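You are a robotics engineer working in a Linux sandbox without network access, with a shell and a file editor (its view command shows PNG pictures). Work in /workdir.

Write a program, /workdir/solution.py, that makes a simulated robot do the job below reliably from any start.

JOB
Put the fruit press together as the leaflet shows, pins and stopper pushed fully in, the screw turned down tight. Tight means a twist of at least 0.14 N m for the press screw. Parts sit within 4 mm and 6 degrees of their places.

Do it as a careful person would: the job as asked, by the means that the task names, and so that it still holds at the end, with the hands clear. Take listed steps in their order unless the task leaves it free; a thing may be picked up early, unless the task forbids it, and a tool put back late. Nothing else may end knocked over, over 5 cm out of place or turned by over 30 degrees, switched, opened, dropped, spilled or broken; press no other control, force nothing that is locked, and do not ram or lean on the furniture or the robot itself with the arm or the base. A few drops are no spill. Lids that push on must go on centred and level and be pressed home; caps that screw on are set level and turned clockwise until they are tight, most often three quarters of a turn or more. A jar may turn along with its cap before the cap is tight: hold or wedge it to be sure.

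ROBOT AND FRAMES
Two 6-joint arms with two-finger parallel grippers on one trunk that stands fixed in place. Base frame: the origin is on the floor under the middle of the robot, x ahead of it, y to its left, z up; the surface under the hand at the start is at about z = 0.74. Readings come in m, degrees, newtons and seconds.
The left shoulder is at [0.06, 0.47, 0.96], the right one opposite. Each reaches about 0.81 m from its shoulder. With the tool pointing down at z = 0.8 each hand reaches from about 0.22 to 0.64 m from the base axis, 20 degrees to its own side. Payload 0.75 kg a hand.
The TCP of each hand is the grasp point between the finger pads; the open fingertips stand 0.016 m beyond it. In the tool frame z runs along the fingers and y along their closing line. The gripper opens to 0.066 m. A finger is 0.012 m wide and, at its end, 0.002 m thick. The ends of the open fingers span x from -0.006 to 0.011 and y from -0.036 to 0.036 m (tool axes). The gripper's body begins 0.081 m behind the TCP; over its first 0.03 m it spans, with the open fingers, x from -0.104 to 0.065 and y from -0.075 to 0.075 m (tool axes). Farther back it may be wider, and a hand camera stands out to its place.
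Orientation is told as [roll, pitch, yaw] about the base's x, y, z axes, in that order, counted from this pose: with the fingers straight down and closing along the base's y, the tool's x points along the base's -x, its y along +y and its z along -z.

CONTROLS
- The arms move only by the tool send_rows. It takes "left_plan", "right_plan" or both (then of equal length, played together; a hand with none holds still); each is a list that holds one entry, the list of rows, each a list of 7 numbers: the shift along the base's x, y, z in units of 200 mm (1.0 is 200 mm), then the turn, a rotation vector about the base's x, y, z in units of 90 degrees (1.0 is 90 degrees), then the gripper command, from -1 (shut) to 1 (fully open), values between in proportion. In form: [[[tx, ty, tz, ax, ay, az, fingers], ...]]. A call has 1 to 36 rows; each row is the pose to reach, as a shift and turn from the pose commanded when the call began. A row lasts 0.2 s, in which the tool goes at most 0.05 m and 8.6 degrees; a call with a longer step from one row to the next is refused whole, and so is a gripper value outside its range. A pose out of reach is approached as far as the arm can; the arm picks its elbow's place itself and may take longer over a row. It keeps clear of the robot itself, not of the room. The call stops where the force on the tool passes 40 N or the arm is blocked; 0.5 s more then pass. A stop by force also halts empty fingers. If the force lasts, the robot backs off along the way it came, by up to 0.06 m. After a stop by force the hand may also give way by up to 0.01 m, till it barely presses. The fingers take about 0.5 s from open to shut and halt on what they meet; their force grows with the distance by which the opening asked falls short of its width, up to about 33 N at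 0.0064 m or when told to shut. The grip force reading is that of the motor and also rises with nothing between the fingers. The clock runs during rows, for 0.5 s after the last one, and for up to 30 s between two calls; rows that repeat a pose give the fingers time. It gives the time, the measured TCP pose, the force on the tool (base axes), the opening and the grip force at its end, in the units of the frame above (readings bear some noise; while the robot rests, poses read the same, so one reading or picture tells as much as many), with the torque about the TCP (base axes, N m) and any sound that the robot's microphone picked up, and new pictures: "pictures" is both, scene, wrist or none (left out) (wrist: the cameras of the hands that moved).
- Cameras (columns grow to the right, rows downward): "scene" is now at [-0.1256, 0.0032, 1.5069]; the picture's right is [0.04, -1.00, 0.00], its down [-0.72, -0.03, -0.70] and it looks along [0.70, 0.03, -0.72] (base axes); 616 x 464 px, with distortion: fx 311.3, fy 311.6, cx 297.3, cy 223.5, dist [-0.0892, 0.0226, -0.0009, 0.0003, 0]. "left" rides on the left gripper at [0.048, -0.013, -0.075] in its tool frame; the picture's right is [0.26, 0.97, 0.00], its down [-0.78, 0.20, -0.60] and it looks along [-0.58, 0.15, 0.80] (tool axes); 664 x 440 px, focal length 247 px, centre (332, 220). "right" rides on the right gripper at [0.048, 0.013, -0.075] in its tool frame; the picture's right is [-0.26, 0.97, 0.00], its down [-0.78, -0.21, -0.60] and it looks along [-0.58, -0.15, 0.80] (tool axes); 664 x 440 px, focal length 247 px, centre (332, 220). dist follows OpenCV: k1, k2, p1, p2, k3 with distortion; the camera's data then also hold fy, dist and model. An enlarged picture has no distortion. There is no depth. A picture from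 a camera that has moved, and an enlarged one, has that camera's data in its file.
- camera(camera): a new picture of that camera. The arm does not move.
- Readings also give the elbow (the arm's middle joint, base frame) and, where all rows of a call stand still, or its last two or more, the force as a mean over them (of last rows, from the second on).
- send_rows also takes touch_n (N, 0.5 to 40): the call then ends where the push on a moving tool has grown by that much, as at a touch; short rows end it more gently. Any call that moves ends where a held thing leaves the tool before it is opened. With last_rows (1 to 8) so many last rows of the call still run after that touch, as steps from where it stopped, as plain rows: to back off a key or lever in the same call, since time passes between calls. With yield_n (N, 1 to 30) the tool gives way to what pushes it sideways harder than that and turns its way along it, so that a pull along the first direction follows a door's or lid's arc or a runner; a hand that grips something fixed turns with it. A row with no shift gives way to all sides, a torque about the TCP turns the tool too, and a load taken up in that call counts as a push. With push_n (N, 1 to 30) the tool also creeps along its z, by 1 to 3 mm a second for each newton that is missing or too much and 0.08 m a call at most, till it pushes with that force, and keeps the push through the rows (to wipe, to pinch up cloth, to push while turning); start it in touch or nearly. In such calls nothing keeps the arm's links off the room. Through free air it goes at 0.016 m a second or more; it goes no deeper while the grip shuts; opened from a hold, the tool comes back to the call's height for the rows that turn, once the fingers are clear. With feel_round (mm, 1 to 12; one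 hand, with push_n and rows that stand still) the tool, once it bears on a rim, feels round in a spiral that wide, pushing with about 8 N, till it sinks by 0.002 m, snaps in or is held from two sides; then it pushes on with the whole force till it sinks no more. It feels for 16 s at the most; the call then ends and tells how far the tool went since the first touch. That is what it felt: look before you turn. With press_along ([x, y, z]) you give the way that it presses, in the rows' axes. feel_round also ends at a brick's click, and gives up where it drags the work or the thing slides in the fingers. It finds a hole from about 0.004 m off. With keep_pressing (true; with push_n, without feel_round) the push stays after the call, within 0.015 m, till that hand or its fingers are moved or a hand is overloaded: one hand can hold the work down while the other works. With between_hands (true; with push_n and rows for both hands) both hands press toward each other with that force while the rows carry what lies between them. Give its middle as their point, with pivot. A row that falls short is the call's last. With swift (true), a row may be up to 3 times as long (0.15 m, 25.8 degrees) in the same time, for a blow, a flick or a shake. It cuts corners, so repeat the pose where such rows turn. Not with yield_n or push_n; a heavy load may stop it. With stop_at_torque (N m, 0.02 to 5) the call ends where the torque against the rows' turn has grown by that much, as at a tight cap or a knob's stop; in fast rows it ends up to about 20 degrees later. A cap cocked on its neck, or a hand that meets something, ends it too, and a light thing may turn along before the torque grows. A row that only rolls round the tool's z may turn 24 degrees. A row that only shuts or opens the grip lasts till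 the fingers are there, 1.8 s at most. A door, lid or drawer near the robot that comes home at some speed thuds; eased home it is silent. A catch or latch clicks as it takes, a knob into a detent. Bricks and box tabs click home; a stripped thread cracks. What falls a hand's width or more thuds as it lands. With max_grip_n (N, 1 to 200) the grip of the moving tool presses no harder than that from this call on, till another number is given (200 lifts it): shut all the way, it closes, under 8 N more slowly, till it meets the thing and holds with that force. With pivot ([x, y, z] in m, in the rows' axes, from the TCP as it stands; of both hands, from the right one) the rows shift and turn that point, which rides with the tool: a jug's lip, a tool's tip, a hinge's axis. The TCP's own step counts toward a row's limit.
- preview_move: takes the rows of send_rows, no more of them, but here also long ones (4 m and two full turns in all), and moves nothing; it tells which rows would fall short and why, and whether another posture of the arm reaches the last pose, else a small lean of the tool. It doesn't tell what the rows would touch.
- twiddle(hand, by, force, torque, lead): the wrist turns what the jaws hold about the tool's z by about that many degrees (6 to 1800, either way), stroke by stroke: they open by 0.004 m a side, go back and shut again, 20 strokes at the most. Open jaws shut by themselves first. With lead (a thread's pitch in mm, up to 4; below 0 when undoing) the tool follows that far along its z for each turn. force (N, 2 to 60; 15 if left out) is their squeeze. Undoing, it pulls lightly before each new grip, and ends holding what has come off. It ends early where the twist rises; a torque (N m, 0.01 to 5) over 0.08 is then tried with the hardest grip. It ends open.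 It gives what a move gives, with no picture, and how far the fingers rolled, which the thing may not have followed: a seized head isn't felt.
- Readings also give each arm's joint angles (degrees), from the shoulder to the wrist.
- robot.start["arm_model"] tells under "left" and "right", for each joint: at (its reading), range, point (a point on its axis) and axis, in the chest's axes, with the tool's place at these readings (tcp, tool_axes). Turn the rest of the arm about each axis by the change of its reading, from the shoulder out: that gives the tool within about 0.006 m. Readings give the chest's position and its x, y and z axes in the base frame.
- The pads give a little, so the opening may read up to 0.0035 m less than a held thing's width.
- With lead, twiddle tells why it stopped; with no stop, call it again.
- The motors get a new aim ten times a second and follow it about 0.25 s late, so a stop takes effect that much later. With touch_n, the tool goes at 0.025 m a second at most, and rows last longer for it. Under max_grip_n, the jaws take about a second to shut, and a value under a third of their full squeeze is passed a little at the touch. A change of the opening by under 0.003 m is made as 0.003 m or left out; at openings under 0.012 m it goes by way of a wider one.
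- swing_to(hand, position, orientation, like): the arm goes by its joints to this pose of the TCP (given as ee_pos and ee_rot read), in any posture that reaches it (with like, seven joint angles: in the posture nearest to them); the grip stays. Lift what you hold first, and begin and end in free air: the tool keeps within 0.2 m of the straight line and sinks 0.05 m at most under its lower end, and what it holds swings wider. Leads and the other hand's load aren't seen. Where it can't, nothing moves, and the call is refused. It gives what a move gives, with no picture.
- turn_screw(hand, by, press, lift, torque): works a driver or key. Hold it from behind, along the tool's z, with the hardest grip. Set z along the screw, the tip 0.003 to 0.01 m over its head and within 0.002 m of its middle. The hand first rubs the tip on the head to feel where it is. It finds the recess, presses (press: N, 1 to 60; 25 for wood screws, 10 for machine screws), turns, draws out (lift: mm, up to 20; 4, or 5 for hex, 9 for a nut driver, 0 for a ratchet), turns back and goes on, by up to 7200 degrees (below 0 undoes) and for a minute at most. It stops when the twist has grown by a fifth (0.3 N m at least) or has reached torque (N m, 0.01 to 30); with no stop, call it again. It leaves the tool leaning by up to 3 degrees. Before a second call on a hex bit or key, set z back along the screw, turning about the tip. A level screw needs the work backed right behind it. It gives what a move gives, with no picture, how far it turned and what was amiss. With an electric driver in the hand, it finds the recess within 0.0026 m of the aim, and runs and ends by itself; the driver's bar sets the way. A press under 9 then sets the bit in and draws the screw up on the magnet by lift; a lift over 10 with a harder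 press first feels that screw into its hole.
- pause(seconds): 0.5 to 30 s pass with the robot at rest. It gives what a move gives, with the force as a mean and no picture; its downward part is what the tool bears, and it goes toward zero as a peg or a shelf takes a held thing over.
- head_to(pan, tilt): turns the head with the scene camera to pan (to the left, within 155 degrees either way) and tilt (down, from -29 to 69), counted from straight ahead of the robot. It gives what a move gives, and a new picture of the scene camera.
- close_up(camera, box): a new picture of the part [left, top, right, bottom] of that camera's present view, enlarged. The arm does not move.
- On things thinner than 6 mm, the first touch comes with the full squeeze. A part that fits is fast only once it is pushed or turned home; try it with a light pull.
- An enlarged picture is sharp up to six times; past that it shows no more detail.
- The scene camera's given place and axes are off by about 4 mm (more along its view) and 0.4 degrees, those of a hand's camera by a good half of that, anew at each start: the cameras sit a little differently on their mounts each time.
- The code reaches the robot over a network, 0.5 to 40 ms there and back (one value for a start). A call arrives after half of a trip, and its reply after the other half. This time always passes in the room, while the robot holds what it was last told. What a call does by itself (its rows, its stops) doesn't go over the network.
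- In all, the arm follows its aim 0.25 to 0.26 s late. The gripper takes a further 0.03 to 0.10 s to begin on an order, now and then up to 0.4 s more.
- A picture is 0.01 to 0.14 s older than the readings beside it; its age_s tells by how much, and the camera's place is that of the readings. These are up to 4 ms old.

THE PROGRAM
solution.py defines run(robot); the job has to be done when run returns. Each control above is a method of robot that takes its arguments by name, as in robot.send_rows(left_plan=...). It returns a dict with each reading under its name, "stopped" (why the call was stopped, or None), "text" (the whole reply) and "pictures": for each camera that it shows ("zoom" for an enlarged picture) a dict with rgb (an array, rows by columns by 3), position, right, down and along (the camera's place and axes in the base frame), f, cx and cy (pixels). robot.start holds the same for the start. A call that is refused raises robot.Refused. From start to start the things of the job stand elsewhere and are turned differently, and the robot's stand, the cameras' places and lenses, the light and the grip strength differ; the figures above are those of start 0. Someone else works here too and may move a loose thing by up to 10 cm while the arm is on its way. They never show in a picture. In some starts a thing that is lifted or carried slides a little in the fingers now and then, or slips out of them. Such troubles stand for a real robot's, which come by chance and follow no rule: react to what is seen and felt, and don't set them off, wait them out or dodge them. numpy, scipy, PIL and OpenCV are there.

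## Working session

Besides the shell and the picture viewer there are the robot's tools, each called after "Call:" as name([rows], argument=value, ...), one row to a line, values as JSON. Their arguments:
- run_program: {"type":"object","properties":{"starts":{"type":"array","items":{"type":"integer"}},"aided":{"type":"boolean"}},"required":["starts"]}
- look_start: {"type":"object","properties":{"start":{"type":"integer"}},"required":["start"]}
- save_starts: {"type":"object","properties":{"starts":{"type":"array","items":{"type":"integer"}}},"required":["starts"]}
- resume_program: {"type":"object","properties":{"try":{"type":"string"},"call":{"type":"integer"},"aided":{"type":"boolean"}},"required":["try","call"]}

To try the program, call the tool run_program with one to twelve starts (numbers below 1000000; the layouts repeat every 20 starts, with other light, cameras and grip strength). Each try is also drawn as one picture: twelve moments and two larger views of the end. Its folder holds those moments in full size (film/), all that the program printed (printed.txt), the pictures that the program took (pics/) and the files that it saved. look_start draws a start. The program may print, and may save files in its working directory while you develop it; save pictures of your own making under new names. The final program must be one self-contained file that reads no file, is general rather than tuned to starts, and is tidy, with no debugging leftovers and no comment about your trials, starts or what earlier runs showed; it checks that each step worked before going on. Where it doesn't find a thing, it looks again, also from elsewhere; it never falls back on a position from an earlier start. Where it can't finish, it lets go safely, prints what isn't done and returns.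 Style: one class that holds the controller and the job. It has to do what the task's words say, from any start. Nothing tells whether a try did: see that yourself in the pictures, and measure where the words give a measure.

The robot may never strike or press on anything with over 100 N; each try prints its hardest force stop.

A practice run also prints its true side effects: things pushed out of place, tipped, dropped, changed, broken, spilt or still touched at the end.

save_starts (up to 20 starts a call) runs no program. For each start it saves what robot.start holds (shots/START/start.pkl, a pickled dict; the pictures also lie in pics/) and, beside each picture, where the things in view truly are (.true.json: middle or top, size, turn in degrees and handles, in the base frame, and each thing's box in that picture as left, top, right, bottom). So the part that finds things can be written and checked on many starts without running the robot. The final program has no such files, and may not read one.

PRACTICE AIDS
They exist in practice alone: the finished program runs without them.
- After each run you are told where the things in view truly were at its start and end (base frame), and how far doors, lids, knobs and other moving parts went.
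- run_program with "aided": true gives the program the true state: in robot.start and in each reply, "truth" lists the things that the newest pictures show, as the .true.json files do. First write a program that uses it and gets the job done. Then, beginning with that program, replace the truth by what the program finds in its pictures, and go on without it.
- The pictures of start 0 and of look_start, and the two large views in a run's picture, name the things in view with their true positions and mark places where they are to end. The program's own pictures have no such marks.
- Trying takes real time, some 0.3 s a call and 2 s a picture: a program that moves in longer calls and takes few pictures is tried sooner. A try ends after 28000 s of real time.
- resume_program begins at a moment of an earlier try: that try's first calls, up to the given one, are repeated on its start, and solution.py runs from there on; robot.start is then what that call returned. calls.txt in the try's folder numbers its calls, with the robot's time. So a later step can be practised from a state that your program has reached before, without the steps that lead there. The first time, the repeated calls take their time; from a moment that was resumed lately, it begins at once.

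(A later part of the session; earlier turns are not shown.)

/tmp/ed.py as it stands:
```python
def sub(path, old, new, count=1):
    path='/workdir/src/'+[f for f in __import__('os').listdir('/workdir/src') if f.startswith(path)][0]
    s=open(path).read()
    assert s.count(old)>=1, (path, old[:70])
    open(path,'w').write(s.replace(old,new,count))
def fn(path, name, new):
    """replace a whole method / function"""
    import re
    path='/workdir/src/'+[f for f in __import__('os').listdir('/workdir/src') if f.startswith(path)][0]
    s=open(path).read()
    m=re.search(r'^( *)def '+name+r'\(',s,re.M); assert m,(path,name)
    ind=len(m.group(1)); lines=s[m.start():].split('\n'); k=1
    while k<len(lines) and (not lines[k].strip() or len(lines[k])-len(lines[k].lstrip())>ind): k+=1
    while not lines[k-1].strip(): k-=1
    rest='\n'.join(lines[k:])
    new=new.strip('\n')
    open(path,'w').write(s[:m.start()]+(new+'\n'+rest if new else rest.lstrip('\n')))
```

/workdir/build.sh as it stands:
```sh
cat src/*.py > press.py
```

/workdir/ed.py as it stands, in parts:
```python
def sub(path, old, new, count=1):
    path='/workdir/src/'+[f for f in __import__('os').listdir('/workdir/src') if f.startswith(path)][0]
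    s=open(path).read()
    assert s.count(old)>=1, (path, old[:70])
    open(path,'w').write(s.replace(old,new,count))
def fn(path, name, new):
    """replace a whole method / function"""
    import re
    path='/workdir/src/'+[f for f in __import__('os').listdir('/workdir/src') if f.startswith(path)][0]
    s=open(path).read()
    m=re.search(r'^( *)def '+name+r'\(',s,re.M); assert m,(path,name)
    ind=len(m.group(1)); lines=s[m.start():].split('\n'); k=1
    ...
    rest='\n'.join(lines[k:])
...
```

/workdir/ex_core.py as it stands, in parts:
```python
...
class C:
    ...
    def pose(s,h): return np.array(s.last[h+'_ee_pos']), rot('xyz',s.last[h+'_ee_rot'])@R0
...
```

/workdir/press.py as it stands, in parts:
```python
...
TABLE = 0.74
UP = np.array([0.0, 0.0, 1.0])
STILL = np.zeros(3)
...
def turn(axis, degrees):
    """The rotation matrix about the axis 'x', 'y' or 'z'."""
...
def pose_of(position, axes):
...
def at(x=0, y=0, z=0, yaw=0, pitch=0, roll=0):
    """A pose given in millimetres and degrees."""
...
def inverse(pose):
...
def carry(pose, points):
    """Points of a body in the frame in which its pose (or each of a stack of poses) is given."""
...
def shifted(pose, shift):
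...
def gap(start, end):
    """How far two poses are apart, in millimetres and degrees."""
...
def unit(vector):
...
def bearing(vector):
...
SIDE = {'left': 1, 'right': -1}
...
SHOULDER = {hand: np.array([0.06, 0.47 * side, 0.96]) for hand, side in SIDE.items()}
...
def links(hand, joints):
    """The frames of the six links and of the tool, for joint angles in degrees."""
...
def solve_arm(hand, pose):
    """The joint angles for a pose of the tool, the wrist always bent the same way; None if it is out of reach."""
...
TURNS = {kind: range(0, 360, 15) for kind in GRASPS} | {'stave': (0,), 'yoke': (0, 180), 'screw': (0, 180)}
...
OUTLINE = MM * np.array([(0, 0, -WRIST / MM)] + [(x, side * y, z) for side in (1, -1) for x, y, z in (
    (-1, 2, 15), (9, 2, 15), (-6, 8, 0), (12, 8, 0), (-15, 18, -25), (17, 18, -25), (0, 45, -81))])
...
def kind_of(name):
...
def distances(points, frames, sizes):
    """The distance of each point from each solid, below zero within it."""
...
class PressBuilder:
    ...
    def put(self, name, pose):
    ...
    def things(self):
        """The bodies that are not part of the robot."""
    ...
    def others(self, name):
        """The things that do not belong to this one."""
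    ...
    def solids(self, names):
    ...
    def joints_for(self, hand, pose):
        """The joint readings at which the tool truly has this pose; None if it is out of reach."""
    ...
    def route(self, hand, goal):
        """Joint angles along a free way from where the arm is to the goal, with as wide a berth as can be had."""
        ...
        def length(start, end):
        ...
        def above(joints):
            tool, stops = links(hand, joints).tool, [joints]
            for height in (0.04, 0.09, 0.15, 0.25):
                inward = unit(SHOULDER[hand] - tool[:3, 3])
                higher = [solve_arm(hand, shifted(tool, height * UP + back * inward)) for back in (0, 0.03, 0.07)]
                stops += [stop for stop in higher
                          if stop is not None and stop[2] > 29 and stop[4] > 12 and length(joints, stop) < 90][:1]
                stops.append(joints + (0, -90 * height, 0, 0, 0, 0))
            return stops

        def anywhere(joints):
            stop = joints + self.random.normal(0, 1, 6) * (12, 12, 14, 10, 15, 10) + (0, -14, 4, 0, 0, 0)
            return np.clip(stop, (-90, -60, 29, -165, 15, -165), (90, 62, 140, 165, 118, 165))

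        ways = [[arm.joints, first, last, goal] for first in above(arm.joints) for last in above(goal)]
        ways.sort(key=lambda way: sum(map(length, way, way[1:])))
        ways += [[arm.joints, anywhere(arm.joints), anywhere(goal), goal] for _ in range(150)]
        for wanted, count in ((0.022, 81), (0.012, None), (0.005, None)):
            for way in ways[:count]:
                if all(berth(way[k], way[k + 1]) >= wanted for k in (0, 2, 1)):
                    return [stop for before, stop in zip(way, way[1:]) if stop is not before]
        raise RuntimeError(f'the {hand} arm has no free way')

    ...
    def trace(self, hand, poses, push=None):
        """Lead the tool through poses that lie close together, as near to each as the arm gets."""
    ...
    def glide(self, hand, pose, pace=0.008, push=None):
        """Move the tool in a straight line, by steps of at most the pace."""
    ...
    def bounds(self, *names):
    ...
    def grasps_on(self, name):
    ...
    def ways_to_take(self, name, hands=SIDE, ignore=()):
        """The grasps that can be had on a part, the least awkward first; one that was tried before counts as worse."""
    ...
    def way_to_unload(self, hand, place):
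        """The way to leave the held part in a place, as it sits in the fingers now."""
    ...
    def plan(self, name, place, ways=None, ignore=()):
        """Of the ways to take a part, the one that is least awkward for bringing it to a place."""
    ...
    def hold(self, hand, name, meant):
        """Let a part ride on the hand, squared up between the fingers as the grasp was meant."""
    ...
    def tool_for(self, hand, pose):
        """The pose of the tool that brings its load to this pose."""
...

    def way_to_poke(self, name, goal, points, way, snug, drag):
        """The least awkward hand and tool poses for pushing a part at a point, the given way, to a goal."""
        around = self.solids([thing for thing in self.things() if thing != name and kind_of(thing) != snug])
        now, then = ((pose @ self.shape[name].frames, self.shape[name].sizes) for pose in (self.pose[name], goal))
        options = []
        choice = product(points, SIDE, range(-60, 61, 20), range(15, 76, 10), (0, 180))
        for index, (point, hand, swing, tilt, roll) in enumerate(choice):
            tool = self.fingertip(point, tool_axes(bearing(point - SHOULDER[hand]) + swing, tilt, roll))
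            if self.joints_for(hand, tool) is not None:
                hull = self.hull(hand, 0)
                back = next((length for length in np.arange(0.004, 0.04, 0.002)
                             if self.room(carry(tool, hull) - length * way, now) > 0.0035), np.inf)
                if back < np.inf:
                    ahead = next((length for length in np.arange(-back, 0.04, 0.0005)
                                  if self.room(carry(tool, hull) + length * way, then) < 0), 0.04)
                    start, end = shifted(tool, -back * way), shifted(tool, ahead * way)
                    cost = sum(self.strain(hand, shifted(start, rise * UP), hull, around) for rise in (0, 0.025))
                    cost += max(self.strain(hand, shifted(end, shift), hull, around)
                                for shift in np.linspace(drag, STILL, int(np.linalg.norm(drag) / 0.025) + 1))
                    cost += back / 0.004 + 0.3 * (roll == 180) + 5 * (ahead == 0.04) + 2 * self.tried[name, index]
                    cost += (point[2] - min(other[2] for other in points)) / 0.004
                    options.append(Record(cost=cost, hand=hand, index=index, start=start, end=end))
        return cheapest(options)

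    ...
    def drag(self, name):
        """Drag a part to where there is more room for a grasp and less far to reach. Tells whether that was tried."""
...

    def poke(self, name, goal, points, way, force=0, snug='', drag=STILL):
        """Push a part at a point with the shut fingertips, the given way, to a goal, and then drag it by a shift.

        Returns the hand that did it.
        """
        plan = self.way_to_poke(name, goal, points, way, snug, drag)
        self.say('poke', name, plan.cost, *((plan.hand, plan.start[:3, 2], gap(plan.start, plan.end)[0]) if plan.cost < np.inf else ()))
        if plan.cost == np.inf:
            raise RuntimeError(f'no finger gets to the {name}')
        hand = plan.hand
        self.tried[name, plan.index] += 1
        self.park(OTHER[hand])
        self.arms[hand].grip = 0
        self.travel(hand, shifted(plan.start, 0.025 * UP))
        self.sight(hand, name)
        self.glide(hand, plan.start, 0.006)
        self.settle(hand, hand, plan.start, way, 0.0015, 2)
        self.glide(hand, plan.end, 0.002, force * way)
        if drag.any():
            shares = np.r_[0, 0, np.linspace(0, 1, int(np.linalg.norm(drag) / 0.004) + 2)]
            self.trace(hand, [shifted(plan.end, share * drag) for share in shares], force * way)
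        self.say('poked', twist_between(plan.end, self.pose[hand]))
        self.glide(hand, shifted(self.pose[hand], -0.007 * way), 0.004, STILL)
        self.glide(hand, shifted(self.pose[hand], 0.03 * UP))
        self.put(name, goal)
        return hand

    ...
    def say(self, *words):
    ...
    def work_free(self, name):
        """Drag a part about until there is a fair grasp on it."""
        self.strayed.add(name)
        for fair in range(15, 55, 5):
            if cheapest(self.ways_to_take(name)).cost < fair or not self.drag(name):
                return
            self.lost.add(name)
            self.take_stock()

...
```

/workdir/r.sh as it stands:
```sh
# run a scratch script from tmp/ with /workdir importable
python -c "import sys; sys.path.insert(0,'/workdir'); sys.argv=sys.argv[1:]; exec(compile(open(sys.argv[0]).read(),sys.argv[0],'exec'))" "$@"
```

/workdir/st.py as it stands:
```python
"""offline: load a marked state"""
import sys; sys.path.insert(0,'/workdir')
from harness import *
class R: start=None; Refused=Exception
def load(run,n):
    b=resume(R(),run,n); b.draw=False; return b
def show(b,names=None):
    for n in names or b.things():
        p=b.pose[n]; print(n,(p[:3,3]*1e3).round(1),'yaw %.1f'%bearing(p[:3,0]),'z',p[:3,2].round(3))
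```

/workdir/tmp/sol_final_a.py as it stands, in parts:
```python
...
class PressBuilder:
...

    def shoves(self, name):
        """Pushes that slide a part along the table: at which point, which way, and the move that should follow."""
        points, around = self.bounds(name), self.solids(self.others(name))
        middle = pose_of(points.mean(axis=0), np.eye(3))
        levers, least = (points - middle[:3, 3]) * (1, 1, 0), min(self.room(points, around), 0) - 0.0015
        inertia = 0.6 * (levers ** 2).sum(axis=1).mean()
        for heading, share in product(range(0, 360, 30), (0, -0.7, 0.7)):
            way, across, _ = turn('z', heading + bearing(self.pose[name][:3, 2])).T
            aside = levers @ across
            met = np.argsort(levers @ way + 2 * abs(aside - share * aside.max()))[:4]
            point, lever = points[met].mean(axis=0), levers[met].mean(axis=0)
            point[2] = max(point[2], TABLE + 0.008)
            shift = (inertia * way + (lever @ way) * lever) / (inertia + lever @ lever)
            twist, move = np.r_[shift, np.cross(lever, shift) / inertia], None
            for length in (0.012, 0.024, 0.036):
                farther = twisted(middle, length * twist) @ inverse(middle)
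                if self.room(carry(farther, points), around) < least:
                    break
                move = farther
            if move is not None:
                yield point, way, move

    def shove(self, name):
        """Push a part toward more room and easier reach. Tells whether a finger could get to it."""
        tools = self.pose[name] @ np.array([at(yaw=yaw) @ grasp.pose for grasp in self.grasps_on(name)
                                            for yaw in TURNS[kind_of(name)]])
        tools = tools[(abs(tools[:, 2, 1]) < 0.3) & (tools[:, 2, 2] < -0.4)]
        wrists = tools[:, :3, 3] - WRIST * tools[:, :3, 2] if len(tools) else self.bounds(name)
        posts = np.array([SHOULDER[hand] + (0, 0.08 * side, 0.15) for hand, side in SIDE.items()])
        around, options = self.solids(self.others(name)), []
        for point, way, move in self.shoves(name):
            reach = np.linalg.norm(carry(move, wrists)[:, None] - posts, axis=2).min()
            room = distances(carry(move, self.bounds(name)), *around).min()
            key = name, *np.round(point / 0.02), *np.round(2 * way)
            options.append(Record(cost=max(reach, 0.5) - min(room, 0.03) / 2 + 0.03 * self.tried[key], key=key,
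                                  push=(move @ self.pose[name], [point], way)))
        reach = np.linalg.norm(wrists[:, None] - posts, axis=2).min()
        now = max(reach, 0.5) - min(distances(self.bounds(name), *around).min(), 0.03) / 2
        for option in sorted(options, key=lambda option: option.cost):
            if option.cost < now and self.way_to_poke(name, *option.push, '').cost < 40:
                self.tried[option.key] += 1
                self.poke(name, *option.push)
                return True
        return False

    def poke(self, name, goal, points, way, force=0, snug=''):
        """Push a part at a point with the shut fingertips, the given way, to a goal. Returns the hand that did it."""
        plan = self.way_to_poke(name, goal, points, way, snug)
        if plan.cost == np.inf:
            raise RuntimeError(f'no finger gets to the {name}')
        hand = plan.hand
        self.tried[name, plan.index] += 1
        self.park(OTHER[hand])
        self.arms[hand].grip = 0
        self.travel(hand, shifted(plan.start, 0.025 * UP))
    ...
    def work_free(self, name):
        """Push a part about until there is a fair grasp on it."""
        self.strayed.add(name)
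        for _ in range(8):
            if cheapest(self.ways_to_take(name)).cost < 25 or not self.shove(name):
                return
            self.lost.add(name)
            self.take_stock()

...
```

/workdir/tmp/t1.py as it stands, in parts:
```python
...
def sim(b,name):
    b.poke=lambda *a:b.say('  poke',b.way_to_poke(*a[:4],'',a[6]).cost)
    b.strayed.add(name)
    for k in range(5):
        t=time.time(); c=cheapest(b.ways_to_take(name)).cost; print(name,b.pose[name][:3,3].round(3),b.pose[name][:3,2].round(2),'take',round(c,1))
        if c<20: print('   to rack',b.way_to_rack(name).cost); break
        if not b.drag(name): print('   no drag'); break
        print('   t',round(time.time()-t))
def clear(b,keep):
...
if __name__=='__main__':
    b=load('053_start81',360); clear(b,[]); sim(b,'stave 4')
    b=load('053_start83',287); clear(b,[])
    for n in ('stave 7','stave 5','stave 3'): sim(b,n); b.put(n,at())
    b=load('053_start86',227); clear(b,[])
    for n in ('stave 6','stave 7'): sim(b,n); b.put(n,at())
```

```bash
cd /workdir; cat src/e_survey.py
```

```text
    # ------------------------------------------------------------ finding things

    def bounds(self, *names):
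        return np.concatenate([carry(self.pose[name], self.shape[name].skin) for name in names])

    def grounded(self, name, pose):
        """The pose of a thing that has sunk from this one down to the table."""
        return shifted(pose, (TABLE - carry(pose, self.shape[name].skin)[:, 2].min()) * UP)

    def aim_head(self, pan, tilt):
        picture = self.note(self.robot.head_to(pan=pan, tilt=tilt))['pictures']['scene']
        left, _, right = np.linalg.svd(np.array([picture['right'], picture['down'], picture['along']]).T)
        self.add('scene camera', None, pose_of(picture['position'], left @ right))

    def look_about(self, middle):
        """A view of the table round a point from the scene camera."""
        return self.look('scene', middle + np.array([(x, y, z) for x, z in ((-0.27, 0), (0.2, 0.16))
                                                     for y in (-0.26, 0.26)]))

    def watch(self, name, points=None):
        """Close views of a thing, or of these points, from the scene camera and from the hands that are parked."""
        points = self.bounds(name) if points is None else points
        views = [self.look('scene', points)]
        for hand, arm in self.arms.items():
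            if not self.is_parked(hand):
                continue
            if arm.post is not None:
                self.put(hand, arm.post)
            elif self.fit([self.look(hand)], {hand: 1.5 * self.hand_spread(hand)}, self.others(name)).overall < 0.45:
                continue
            views.append(self.look(hand, points))
            self.fit(views[-1:], {hand: spread(0.3, 0.08)}, self.others(name))
            arm.post = self.pose[hand]
        return views

    def look_down(self, middle):
        """A view round a point from the camera of a hand, with as little as can be in the way."""
        obstacles, options = self.solids(self.things()), []
        targets = middle + 0.015 * np.array([(1, 0, 1), (-1, 0, 1), (0, 1, 1), (0, -1, 1)])
        for hand in SIDE:
            hull, mount = self.hull(hand, OPEN), inverse(self.pose[hand]) @ self.pose[f'{hand} camera']
            distance = np.linalg.norm(middle - SHOULDER[hand])
            options.append(Record(cost=99 + distance, hand=hand, pose=self.park_pose(hand)))
            for swing, back, (height, tilt) in product((0, 40, -40), (0, 0.05, 0.1, 0.15, 0.25),
                                                       ((0.2, 45), (0.2, 65), (0.28, 45), (0.36, 55))):
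                heading = bearing(middle - SHOULDER[hand]) + swing
                pose = pose_of(middle + turn('z', heading) @ (-back, 0, height), tool_axes(heading, tilt, 180))
                cost = self.strain(hand, pose, hull, obstacles) + 8 * np.hypot(back, height) + abs(swing) / 200
                if cost < np.inf:
                    cost += 5 * hidden(targets, (pose @ mount)[:3, 3], *obstacles).mean()
                options.append(Record(cost=cost, hand=hand, pose=pose))
        best = cheapest(options)
        self.park(OTHER[best.hand])
        self.arms[best.hand].grip = OPEN
        self.travel(best.hand, best.pose)
        view = self.look(best.hand)
        self.locate_hand(best.hand, [view])
        return view

    def survey(self, attempt):
        """Find all things on the table with the scene camera, turned a little differently at each attempt."""
        self.aim_head(2 + 7 * wrapped(attempt, 3), 42 + attempt % 4)
        roots = ('base', 'rack', 'stand', 'block', 'cradle', 'plunger', 'cap', 'wide hoop', 'narrow hoop')
        for name in roots:
            self.add(name, SHAPES[name], at())
        for name, (holder, pose) in HOLDERS.items():
            self.add(name, SHAPES[kind_of(name)], pose, holder)
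        self.add('leaflet', SHAPES['leaflet'], at(), 'rack')
        views = [self.look_about(middle) for middle in BANDS]
        for name in roots:
            stances = [at()] if name in GRASPS else FACING
            matches = [match for view, middle in zip(views, BANDS)
                       for match in self.search(name, [view], middle, (0.22, 0.19), stances, 4)]
            merit, pose = max(matches, key=lambda match: match[0], default=(0, shifted(at(), BANDS[1])))
            self.say('survey', name, merit, pose[:3, 3])
            if merit < 0.2 and name not in GRASPS:
                raise RuntimeError(f'the {name} is not seen')
            if merit < 0.2:
                self.lost.add(name)
                self.strayed.add(name)
            self.put(name, pose)
        views = [self.look('scene', self.bounds(*self.visible(name))) for name in roots]
        for _ in range(2):
            free = {name: spread((3, 3, 0), (0, 0, 2)) for name in roots}
            self.fit(views, {'scene camera': spread(4, 0.4), **free}, hunt=False)

    def calibrate(self, hand):
        """Find how the hand's camera sits from its fingers, and the arm's error from views of the base."""
        camera, fingers = f'{hand} camera', [f'{hand} finger {finger}' for finger in (1, -1)]
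        base = self.pose['base'][:3, 3]
        heading = bearing(base - SHOULDER[hand])
        for k, (swing, tilt, roll) in enumerate(((0, 45, 0), (35, 50, 0), (-30, 30, 180), (10, 60, 0))):
            axes = tool_axes(heading + SIDE[hand] * swing, tilt, roll)
            place = base + 0.3 * UP - (0.1, 0.1, 0.16, 0.1)[k] * unit([*(base - SHOULDER[hand])[:2], 0])
            self.travel(hand, pose_of(place, axes))
            if k < 3:
                self.set_fingers(hand, (OPEN, 0.036, OPEN)[k])
            view = self.look(hand)
            if k < 3:
                mount = spread((1.5, 1.5, 3) if k == 0 else (0.7, 0.7, 1.5), 0.1, self.pose[camera][:3, :3])
                self.fit([view], {camera: mount}, fingers)
            self.fit([view], {hand: self.hand_spread(hand)})
            self.locate_hand(hand, [view])

    def comb(self, name, middle, reach, stances, closely):
        """The best matches for a lost thing round a point, from the cameras at rest and, if closely, a hand above."""
        self.put(name, at())
        self.clear_view()
        views = [self.look_down(middle)] if closely else []
        half = reach + np.ptp(self.shape[name].skin, axis=0).max() / 2
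        views += self.watch(name, middle + half * np.array(list(product((-1, 1), (-1, 1), (0, 0.4)))))
        return self.search(name, views, middle, reach, stances, 12, 0.15)[:3]

    def leads(self, name, known):
        """Poses at which a lost thing may be: tipped, or fallen straight down, or round about, or anywhere."""
        guesses = [known] + [shifted(self.grounded(name, known), rise * UP) for rise in np.arange(0, 0.13, 0.006)]
        guesses += [known @ at(yaw=yaw) @ at(pitch=tip) @ at(yaw=-yaw) for yaw in (0, 90, 180, 270) for tip in (9, 18)]
        views = self.watch(name, np.concatenate([carry(pose, self.shape[name].skin) for pose in guesses]))
        if self.review([self.unexplained(view, name) for view in views], name, guesses, 1).overall > 0.45:
            yield self.pose[name]
        near = np.r_[np.clip(known[:2, 3], (0.3, -0.6), (0.7, 0.6)), TABLE]
        steady, propped = STEADY.get(kind_of(name), FACING), PROPPED.get(kind_of(name), [])
        for middles, reach, stances, closely in (([near], 0.19, steady, False), ([near], 0.19, propped, False),
                                                 (BANDS, 0.19, steady, False), (BANDS, 0.19, propped, False),
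                                                 ([near], 0.12, steady + propped, True), (BANDS, 0.19, steady, True)):
            matches = [match for middle in middles for match in self.comb(name, middle, reach, stances, closely)]
            for merit, pose in sorted(matches, key=lambda match: -match[0])[:3]:
                self.say('match', name, merit, pose[:3, 3], pose[:3, 2])
                if merit > 0.35:
                    yield pose

    def recognise(self, name, pose):
        """Look closely at a pose from several sides. Returns the thing's merit there, less if one view denies it."""
        points = carry(pose, self.shape[name].skin)
        self.clear_view()
        self.put(name, at())
        views = [self.look('scene', points)]
        views += [self.look(self.look_down(points.mean(axis=0)).camera, points), *self.watch(name, points)[1:]]
        views = [self.unexplained(view, name) for view in views]
        self.review(views, name, twins(kind_of(name), pose), 1)
        each = [self.match([view], name, 1) for view in views]
        self.say('recognise', name, self.merit(views, name, each), *['%.2f/%d' % (one.overall, one.shown) for one in each], self.pose[name][:3, 3], self.pose[name][:3, 2])
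        return self.merit(views, name, each) * min([1] + [0.5 + 1.4 * one.overall for one in each if one.shown > 25])

    def find(self, name):
        """Find a thing that is not where it was. The more leads there have been, the likelier is the best of them."""
        known, checked = self.pose[name], []
        self.clear_view()
        self.parent[name] = None
        self.strayed.add(name)
        try:
            for count, lead in enumerate(self.leads(name, known)):
                if all(max(np.divide(gap(lead, other.lead), (5, 10))) > 1 for other in checked):
                    checked.append(Record(cost=-self.recognise(name, lead), lead=lead, pose=self.pose[name]))
                if -cheapest(checked).cost > max(0.5 - 0.015 * count, 0.36):
                    known = cheapest(checked).pose
                    return
            raise RuntimeError(f'the {name} is not found')
        finally:
            self.put(name, known)

    def take_stock(self):
        """See that every thing is where it is known to be, and find those that are not."""
        self.clear_view()
        overview = [self.look_about(middle) for middle in BANDS]
        glance = self.fit(overview, {'scene camera': spread(0.1, 0.01)}, hunt=False)
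        self.say('glance', *['%s %.2f/%d' % (n, glance.share[n], glance.amount[n]) for n in glance.share if glance.share[n] < 0.6])
        for name in sorted(self.things(), key=lambda name: name in self.lost):
            if name in self.lost & self.strayed:
                self.find(name)
            elif name in self.lost or glance.share[name] < 0.5 and glance.amount[name] > 10:
                self.clear_view()
                views = self.watch(name)
                result = self.review(views, name, postures(kind_of(name), self.pose[name]))
                self.say('stock', name, result.overall, result.shown)
                if result.overall < 0.5 and (result.shown > 30 or name in self.lost):
                    self.lost.add(name)
                    self.find(name)
            self.lost.discard(name)
        gone = [name for name, place in self.done.items() if max(self.shortfall(name, place)[:2]) > 10]
        if gone:
            self.done = {name: place for name, place in self.done.items() if name not in gone}
            raise RuntimeError(f'the {gone[0]} has left its place')
```

```bash
cd /workdir; cp -r src old/src_054; cat > tmp/x.py <<'EOF'
from ed import *
fn('f','drags','''
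    def shoves(self, name):
        """Ways to push a part along the table with a finger at its side.

        Each is the finger's place and shift, how the part moves, and how it could then move on toward the robot.
        """
        points, around = self.bounds(name), self.solids(self.others(name))
        middle, least = points.mean(axis=0), np.minimum(distances(points, *around).min(axis=0), 0) - 0.001
        levers = (points - middle) * (1, 1, 0)
        lie, inertia = bearing(np.linalg.svd(levers, full_matrices=False)[2][0]), (levers ** 2).sum(axis=1).mean()

        def is_clear(move):
            return (distances(carry(move, points[::3]), *around) > least).all()

        for side, share, slant in product(range(0, 360, 90), (-0.75, -0.35, 0, 0.35, 0.75), (-30, -15, 0, 15, 30)):
            inward, aside, _ = (levers @ turn('z', lie + side)).T
            point = points[np.argsort(inward + 2 * abs(aside - share * aside.max()))[:4]].mean(axis=0)
            point[2] = TABLE + max(0.4 * np.ptp(points[:, 2]), 0.006)
            step, move = turn('z', lie + side + slant) @ (0.008, 0, 0), np.eye(4)
            for count in range(1, 18):
                hitch = pose_of(point + (count - 1) * step, np.eye(3))
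                lever = (hitch[:3, 3] - carry(move, middle[None])[0]) * (1, 1, 0)
                swing = np.degrees(np.cross(lever, step)[2] / (inertia + lever @ lever))
                moves = (shifted(hitch, step) @ at(yaw=swing + more) @ inverse(hitch) @ move
                         for more in (0, 3, -3, 6, -6))
                move = next(filter(is_clear, moves), None)
                if move is None or abs(slant - bearing(move[:3, 0])) > 45:
                    break
                if count in (2, 4, 6, 9, 13, 17):
                    nearer = takewhile(is_clear, (at(-length) @ move for length in range(20, 130, 20)))
                    yield Record(point=point, shift=count * step, move=move, then=[move, *nearer][-1])
''')
fn('f','drag','''
    def shove(self, name):
        """Push a part to where there is more room for a grasp and less far to reach. Tells whether that was tried."""
        ways = [(self.pose[name] @ at(yaw=yaw) @ grasp.pose, grasp.opening)
                for grasp in self.grasps_on(name) for yaw in TURNS[kind_of(name)]]
        slants = np.array([abs(tool[2, 1]) + max(tool[2, 2] + 0.4, 0) for tool, _ in ways])
        probes = np.array([carry(tool, OUTLINE + np.sign(OUTLINE) * (0, opening / 2, 0))
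                           for tool, opening in ways])[slants < slants.min() + 0.1]
        around, hubs = self.solids(self.others(name)), np.array([SHOULDER[hand] + 0.15 * UP for hand in SIDE])

        def bother(move):
            points = carry(move, probes)
            reach = np.maximum(np.linalg.norm(points[:, :1] - hubs, axis=2).min(axis=1), 0.54)
            nearest = np.argsort(reach, kind='stable')[:16]
            room = distances(np.concatenate(points[nearest]), *around).reshape(len(nearest), -1).min(axis=1)
            return (reach[nearest] + 3 * np.clip(0.012 - room, 0, 0.03)).min()

        options = [option for option in self.shoves(name) if self.may_reach(option.point + option.shift)]
        for option in options:
            option.key = name, *np.round(option.point / 0.02), round(bearing(option.shift) / 30)
            option.cost = min(bother(option.move), bother(option.then) + 0.015) + 0.01 * self.tried[option.key]
            option.cost += 0.04 * np.linalg.norm(option.shift) + 0.3 * max(option.shift[0], 0)
        for option in sorted(options, key=lambda option: option.cost):
            push = name, self.pose[name], [option.point], unit(option.shift)
            if self.way_to_poke(*push, '', option.shift).cost < 30:
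                self.say('shove', name, bother(np.eye(4)), option.cost, option.point * 1e3, option.shift * 1e3, (option.move @ self.pose[name])[:3, 3] * 1e3, (option.move @ self.pose[name])[:3, 2])
                self.tried[option.key] += 1
                self.poke(*push, 0, '', option.shift)
                self.put(name, option.move @ self.pose[name])
                return True
        return False
''')
sub('f',"if self.may_reach(option.point + option.shift)]","""
                   if min(np.linalg.norm((option.point - SHOULDER[hand])[:2]) for hand in SIDE) < 0.72]""")
sub('f',"self.shoves(name) \n","self.shoves(name)\n")
sub('f',"def way_to_poke(self, name, goal, points, way, snug, drag):","def way_to_poke(self, name, goal, points, way, snug, onward):")
sub('f',"np.linspace(drag, STILL, int(np.linalg.norm(drag) / 0.025) + 1))","np.linspace(onward, STILL, int(np.linalg.norm(onward) / 0.025) + 1))")
sub('f',"snug='', drag=STILL):","snug='', onward=STILL):")
sub('f',"to a goal, and then drag it by a shift.","to a goal, and onward by a shift.")
sub('f',"points, way, snug, drag)\n","points, way, snug, onward)\n")
sub('f',"""        if drag.any():
            shares = np.r_[0, 0, np.linspace(0, 1, int(np.linalg.norm(drag) / 0.004) + 2)]
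            self.trace(hand, [shifted(plan.end, share * drag) for share in shares], force * way)
""","""        if onward.any():
            self.glide(hand, shifted(plan.end, onward), 0.004, force * way)
""")
sub('g','"""Drag a part about until','"""Push a part about until')
sub('g','not self.drag(name)','not self.shove(name)')
EOF
sh r.sh tmp/x.py; sh build.sh; sed -i 's/b.drag(name)/b.shove(name)/; s/no drag/no shove/' tmp/t1.py; cat >> tmp/t1.py <<'EOF'
EOF
grep -n MARK runs/054_start101/out.txt | head -30; time sh r.sh tmp/t1.py 2>&1 | cut -c1-190
```

```text
11:== MARK ready 44 t 97.5 cpu 43
29:== MARK stave 3 75 t 150.4 cpu 62
45:== MARK stave 4 109 t 200.5 cpu 76
60:== MARK stave 1 138 t 245.5 cpu 91
71:== MARK mishap 150 t 272.8 cpu 99
75:== MARK ready 168 t 299.2 cpu 111
85:== MARK mishap 181 t 332.2 cpu 122
89:== MARK ready 199 t 359.8 cpu 136
103:== MARK stave 2 227 t 406.6 cpu 152
112:== MARK mishap 240 t 432.3 cpu 158
116:== MARK ready 258 t 460.1 cpu 173
131:== MARK stave 0 292 t 513.4 cpu 186
173:== MARK stave 5 379 t 666.2 cpu 240
289:== MARK mishap 842 t 1586.1 cpu 557
291:== MARK ready 846 t 1595.6 cpu 557
418:== MARK stave 6 1244 t 2310.4 cpu 813
463:== MARK fail 1378 t 2557.7 cpu 901
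stave 4 [0.71 0.45 0.74] [ 0.54 -0.84  0.02] take inf
360 shove stave 4 0.646 0.631 [701.87 442.86 746.74] [  1.88 -47.96   0.  ] [715.46 403.6  745.  ] [ 0.59 -0.8   0.02]
360   poke 3.513
   t 8
stave 4 [0.71 0.4  0.74] [ 0.59 -0.8   0.02] take inf
360 shove stave 4 0.628 0.621 [703.76 394.89 746.74] [  1.76 -15.9    0.  ] [716.55 388.54 745.  ] [ 0.65 -0.76  0.02]
360   poke 3.513
   t 9
stave 4 [0.72 0.39 0.74] [ 0.65 -0.76  0.02] take inf
360 shove stave 4 0.62 0.618 [705.52 378.99 746.74] [  2.93 -15.73   0.  ] [718.74 373.6  745.  ] [ 0.71 -0.71  0.02]
360   poke 3.69
   t 12
stave 4 [0.72 0.37 0.74] [ 0.71 -0.71  0.02] take inf
360 shove stave 4 0.617 0.618 [708.45 363.26 746.74] [  4.09 -15.47   0.  ] [722.03 358.87 745.  ] [ 0.76 -0.65  0.02]
360   poke 4.262
   t 14
stave 4 [0.72 0.36 0.74] [ 0.76 -0.65  0.02] take inf
360 shove stave 4 0.616 0.617 [727.49 365.14 746.74] [  5.22 -15.12   0.  ] [727.72 343.37 745.  ] [ 0.8  -0.6   0.02]
360   poke 4.716
   t 11
stave 7 [0.68 0.27 0.75] [ 0.99 -0.02  0.13] take 7.4
   to rack inf
stave 5 [0.72 0.52 0.76] [-0.17  0.99 -0.02] take inf
287 shove stave 5 0.547 0.541 [715.76 627.75 754.99] [-12.   -10.58   0.  ] [730.   508.06 757.53] [-0.32  0.95 -0.02]
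287   poke 7.624
   t 15
stave 5 [0.73 0.51 0.76] [-0.32  0.95 -0.02] take inf
287 shove stave 5 0.54 0.541 [741.41 515.31 754.99] [-1.4  15.94  0.  ] [729.25 523.06 757.53] [-0.4   0.92 -0.02]
287   poke 4.0
   t 10
stave 5 [0.73 0.52 0.76] [-0.4   0.92 -0.02] take inf
287 shove stave 5 0.54 0.541 [740.01 531.25 754.99] [-2.74 15.76  0.  ] [727.24 537.95 757.53] [-0.47  0.88 -0.02]
287   poke 4.5
   t 11
stave 5 [0.73 0.54 0.76] [-0.47  0.88 -0.02] take inf
287 shove stave 5 0.54 0.541 [737.27 547.01 754.99] [-7.92 13.9   0.  ] [719.65 551.5  757.53] [-0.5   0.86 -0.02]
287   poke 5.194
   t 12
stave 5 [0.72 0.55 0.76] [-0.5   0.86 -0.02] take inf
287 shove stave 5 0.54 0.541 [729.36 560.92 754.99] [-0.49 15.99  0.  ] [720.42 566.35 757.53] [-0.61  0.79 -0.02]
287   poke 4.506
   t 12
stave 3 [0.72 0.11 0.74] [-0.01  1.    0.03] take inf
287 shove stave 3 0.716 0.651 [701.66 227.67 746.89] [-12.27 -46.4    0.  ] [743.06  78.64 744.21] [-0.35  0.94  0.03]
287   poke 7.771
   t 5
stave 3 [0.74 0.08 0.74] [-0.35  0.94  0.03] take inf
287 shove stave 3 0.649 0.662 [689.39 181.27 746.89] [ -2.71 -15.77   0.  ] [754.12  71.35 744.21] [-0.48  0.88  0.03]
287   poke 22.516
   t 4
stave 3 [0.75 0.07 0.74] [-0.48  0.88  0.03] take inf
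   no shove
stave 6 [0.71 0.28 0.75] [-0.04  1.    0.  ] take inf
227 shove stave 6 0.697 0.643 [717.02 399.4  746.  ] [-15.69 -70.27   0.  ] [744.14 221.41 746.29] [-0.48  0.88  0.  ]
227   poke 6.562
   t 8
stave 6 [0.74 0.22 0.75] [-0.48  0.88  0.  ] take inf
227 shove stave 6 0.64 0.591 [708.65 325.39 746.  ] [-16.48 -27.43   0.  ] [753.27 206.64 746.29] [-0.69  0.72  0.  ]
227   poke 18.613
   t 26
stave 6 [0.75 0.21 0.75] [-0.69  0.72  0.  ] take inf
   no shove
stave 7 [0.69 0.19 0.77] [ 0.31 -0.95 -0.07] take 11.9
   to rack inf
real	5m3.895s
user	4m55.695s
sys	0m5.771s
```

```bash
cd /workdir; cat > tmp/x.py <<'EOF'
from ed import *
sub('f',"for count in range(1, 18):","for count in range(1, 32):")
sub('f',"""                swing = np.degrees(np.cross(lever, step)[2] / (inertia + lever @ lever))
""","""                offset = np.cross(lever, unit(step))[2]
                swing = np.degrees(0.008 * (offset - np.clip(offset, -0.004, 0.004)) / (inertia + lever @ lever))
""")
sub('f',"if count in (2, 4, 6, 9, 13, 17):","if count in (2, 4, 6, 9, 13, 17, 21, 26, 31):")
sub('f',"""            if self.way_to_poke(*push, '', option.shift).cost < 30:
""","""            if self.way_to_poke(*push, '', option.shift).cost < 40:
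""")
EOF
sh r.sh tmp/x.py; sh build.sh; cat > tmp/t2.py <<'EOF'
from t1 import *
b=load('054_start101',258); clear(b,[])
for n in ('stave 6','stave 7'): sim(b,n); b.put(n,at())
b=load('053_start86',227); clear(b,[]); sim(b,'stave 6')
b=load('053_start81',360); clear(b,[]); sim(b,'stave 4')
EOF
cat r.sh; (PYTHONPATH=/workdir/tmp timeout 280 sh r.sh tmp/t2.py > tmp/t2.out 2>&1 &) ; sed -n 395,440p src/a_geometry.py
```

```text
# run a scratch script from tmp/ with /workdir importable
python -c "import sys; sys.path.insert(0,'/workdir'); sys.argv=sys.argv[1:]; exec(compile(open(sys.argv[0]).read(),sys.argv[0],'exec'))" "$@"
    + grasps(38.8, 52, (-4, 0, 104), (0,), range(40, 81, 10), 0.2)
    + grasps(38.8, 52, (-4, 0, 107), (0,), range(40, 81, 10), 0.5, 5)
    + grasps(38.8, 52, (-2.5, 0, 108.5), (0,), range(40, 71, 10), 1, 12)
    + grasps(38.8, 52, (-2.5, 0, 109), (0,), range(40, 71, 10), 1.5, 15),
    'wide hoop': grasps(2.7, 26, (71, 0, 22), (90, -90), SLANTS[:4], reach=10),
    'narrow hoop': grasps(3, 26, (66.4, 0, 12.5), (90, -90), SLANTS[:4], reach=10),
    'plunger': grasps(30, 56, (0, 0, 124), (0,), SLANTS),
    'cap': grasps(39.2, 60, (0, 0, 13), (0,), SLANTS, reach=7),
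    'yoke': grasps(25.9, 52, (0, 0, 211.6), range(45, 136, 10), (90,), rolls=(90, -90)),
    'screw': grasps(30, 54, (0, 0, 97), (80, 90, 100), range(50, 91, 10))
    + grasps(15.2, 36, (0, 0, 64), range(-40, 41, 10), range(65, 91, 5), 0.5, 5),
    'pin': grasps(18, 38, (0, 0, -24), (0,), range(150, 59, -10), reach=7)
    + grasps(18, 38, (0, 0, -24), (0,), range(150, 59, -10), 0.5, 11),
}
GRASPS['stopper'] = GRASPS['pin']
RESCUES = {
    'stave': sum((grasps(38.8, 56, (x, 0, z), (heading,), range(40, 141, 10), 2 + (76 - z) / 20, reach)
                  for heading, x in ((0, -1.4), (180, -2.4)) for reach in (9, 12) for z in (76, 48, 20)), [])
    + grasps(13.6, 32, (0, 0, 72), (90, -90), range(40, 141, 10), 2, 0),
    'plunger': grasps(30, 54, (0, 0, 105), (0,), range(40, 141, 10), 2, 6),
    'cap': grasps(39.2, 60, (0, 0, 8), (0,), range(80, 171, 10), 2, 9),
    'screw': grasps(15.2, 36, (0, 0, 64), range(-60, 61, 15), range(70, 131, 10), 2, 9),
    'pin': grasps(18, 38, (0, 0, -24), (0,), (170, 50, 40), 2, 11)
    + grasps(18, 26, (0, 0, -24), (0,), range(50, 131, 20), 2, 11)
    + [grasp for y in (0, 5, -5) for grasp in grasps(47, 55, (0, y, -11.5), (0,), (90,), 3 + abs(y), 10, (90, -90))],
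}
RESCUES['stopper'] = RESCUES['pin']
TURNS = {kind: range(0, 360, 15) for kind in GRASPS} | {'stave': (0,), 'yoke': (0, 180), 'screw': (0, 180)}
WEIGHTS = {'stave': 0.3, 'wide hoop': 1.2, 'narrow hoop': 0.7, 'plunger': 1.0, 'yoke': 3.4, 'screw': 1.2}
OUTLINE = MM * np.array([(0, 0, -WRIST / MM)] + [(x, side * y, z) for side in (1, -1) for x, y, z in (
    (-1, 2, 15), (9, 2, 15), (-6, 8, 0), (12, 8, 0), (-15, 18, -25), (17, 18, -25), (0, 45, -81))])
LOOSENESS = {'pin': ((0.7, 0.7, 1.5), (3, 3, 0)), 'stopper': ((0.7, 0.7, 1.5), (3, 3, 0)),
             'stave': ((0.8, 0.6, 0.5), (0.8, 3, 1)), 'yoke': ((0.8, 0.8, 0.7), (1, 0.3, 0.3)),
             'screw': ((1, 1, 1.5), (1, 1, 8)), 'plunger': ((1.3, 1.3, 0.5), (0.4, 0.4, 0))}


def rested(kind, pose):
    """A part turned as in this pose, with its middle over the origin and its lowest point level with it."""
    skin = carry(pose, SHAPES[kind].skin)
    return shifted(pose, -np.r_[skin[:, :2].mean(axis=0), skin[:, 2].min()])


def stances(kind, pitches, spins=(0,)):
    """Poses of a part that is tipped by these angles toward every side."""
    return [rested(kind, at(yaw=yaw, pitch=pitch) @ at(yaw=spin)) for pitch, spin in product(pitches, spins)
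            for yaw in (range(0, 360, 15) if pitch % 180 else (0,))]
```

```bash
cd /workdir; cat > tmp/x.py <<'EOF'
from ed import *
sub('d',"""                higher = [solve_arm(hand, shifted(tool, height * UP + back * inward)) for back in (0, 0.03, 0.07)]
                stops += [stop for stop in higher
                          if stop is not None and stop[2] > 29 and stop[4] > 12 and length(joints, stop) < 90][:1]
                stops.append(joints + (0, -90 * height, 0, 0, 0, 0))
            return stops
""","""                for backs in [(0, 0.03, 0.07)] + [(0.1,)] * bool(arm.holds):
                    higher = [solve_arm(hand, shifted(tool, height * UP + back * inward)) for back in backs]
                    stops += [stop for stop in higher
                              if stop is not None and stop[2] > 29 and stop[4] > 12 and length(joints, stop) < 90][:1]
                stops.append(joints + (0, -90 * height, 0, 0, 0, 0))
            return stops

        def bother(way):
            \"\"\"The length of a way; for a load it counts as longer the farther out and the higher it runs.\"\"\"
            lengths = np.array(list(map(length, way, way[1:]))) + 1e-6
            if not arm.holds:
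                return lengths.sum()
            tips = np.array([[links(hand, joints).tool[:3, 3] for joints in np.linspace(start, end, 5)[1::2]]
                             for start, end in zip(way, way[1:])])
            exposure = 1000 * np.maximum(tips[..., 0], 0.55) + 200 * tips[..., 2]
            return lengths.sum() + np.average(exposure.mean(axis=1), weights=lengths)
""")
sub('d',"""        ways = [[arm.joints, first, last, goal] for first in above(arm.joints) for last in above(goal)]
        ways.sort(key=lambda way: sum(map(length, way, way[1:])))
        ways += [[arm.joints, anywhere(arm.joints), anywhere(goal), goal] for _ in range(150)]
        for wanted, count in ((0.022, 81), (0.012, None), (0.005, None)):
            for way in ways[:count]:
""","""        plain = sorted(([arm.joints, *stops, goal] for stops in product(above(arm.joints), above(goal))), key=bother)
        roundabout = [[arm.joints, anywhere(arm.joints), anywhere(goal), goal] for _ in range(150)]
        for wanted, ways in ((0.022, plain), (0.012, plain + roundabout), (0.005, plain + roundabout)):
            for way in ways:
""")
EOF
sleep 100; cat tmp/t2.out | cut -c1-190
```

```text
Traceback (most recent call last):
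  File "<string>", line 1, in <module>
    import sys; sys.path.insert(0,'/workdir'); sys.argv=sys.argv[1:]; exec(compile(open(sys.argv[0]).read(),sys.argv[0],'exec'))
                                                                      ~~~~^^^^^^^^^^^^^^^^^^^^^^^^^^^^^^^^^^^^^^^^^^^^^^^^^^^^^^
  File "tmp/t2.py", line 1, in <module>
    from t1 import *
  File "/workdir/tmp/t1.py", line 1, in <module>
    from st import *
  File "/workdir/st.py", line 3, in <module>
    from harness import *
  File "/workdir/harness.py", line 4, in <module>
    import press
  File "/workdir/press.py", line 11, in <module>
    import cv2
ModuleNotFoundError: No module named 'cv2'
```

```bash
cd /workdir; sh r.sh tmp/x.py; sh build.sh; (PYTHONPATH=$PYTHONPATH:/workdir/tmp timeout 280 sh r.sh tmp/t2.py > tmp/t2.out 2>&1 &) ; cat > tmp/t3.py <<'EOF'
from st import *
import time
b=load('054_start106',140) if False else None
import re,glob
run='054_start101'
b=load(run,138)
slots=[s for s in b.slots() if all(gap(s.pose,p.pose)[0]>8 for p in b.done.values())]
base_state={k:v.copy() for k,v in b.pose.items()}
for name,si in (('stave 5',0),('stave 6',1),('stave 2',2),('stave 7',3),('stave 0',4)):
    b=load(run,138); slot=slots[si]
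    plan=b.plan(name,slot,b.ways_to_take(name,['left'],[n for n in b.things() if kind_of(n)=='stave' and n!=name and n not in b.done]))
    if plan.cost==np.inf: print(name,'inf'); continue
    hand='left'; arm=b.arms[hand]
    b.put(name,shifted(b.pose[name],0.03*UP)); tool=b.pose[name]@plan.tool
    arm.joints=b.joints_for(hand,tool); b.put(hand,tool); arm.width=plan.grasp.width
    b.pose['left grip']=tool; b.hold(hand,name,b.pose[name]@plan.meant)
    leave=b.way_to_unload(hand,slot)
    goal=b.joints_for(hand,b.tool_for(hand,shifted(leave.mouth,(-slot.lead-0.025)*slot.axis)))
    t=time.time(); way=b.route(hand,goal); print(name,'t %.1f'%(time.time()-t))
    s=arm.joints; pts=[]
    for j in way:
        pts+=[links(hand,q).tool[:3,3] for q in np.linspace(s,j,4)[:-1]]; s=j
    pts.append(links(hand,s).tool[:3,3])
    print(' '.join('(%d %d %d)'%tuple(p*1000) for p in pts))
EOF
time sh r.sh tmp/t3.py 2>&1 | cut -c1-220; sleep 120; cat tmp/t2.out | cut -c1-190
```

```text
stave 5 t 1.1
(659 379 885) (642 383 942) (619 387 995) (590 390 1044) (555 311 972) (520 249 943) (484 168 953) (514 144 941) (541 125 925) (565 111 904)
stave 6 t 1.5
(649 325 887) (625 335 950) (592 343 1004) (552 349 1049) (592 262 1012) (608 136 991) (606 14 1014) (607 13 981) (607 13 948) (606 14 915)
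stave 2 t 1.0
(588 324 887) (592 327 919) (592 327 949) (588 324 977) (627 235 995) (642 138 1006) (630 41 1011) (632 40 978) (632 40 944) (631 41 911)
stave 7 inf
stave 0 t 1.8
(596 443 880) (592 443 932) (582 444 984) (566 445 1034) (589 310 1016) (574 165 1025) (529 35 1060) (534 31 1010) (535 30 959) (534 31 908)
real	0m10.583s
user	0m9.866s
sys	0m0.157s
```

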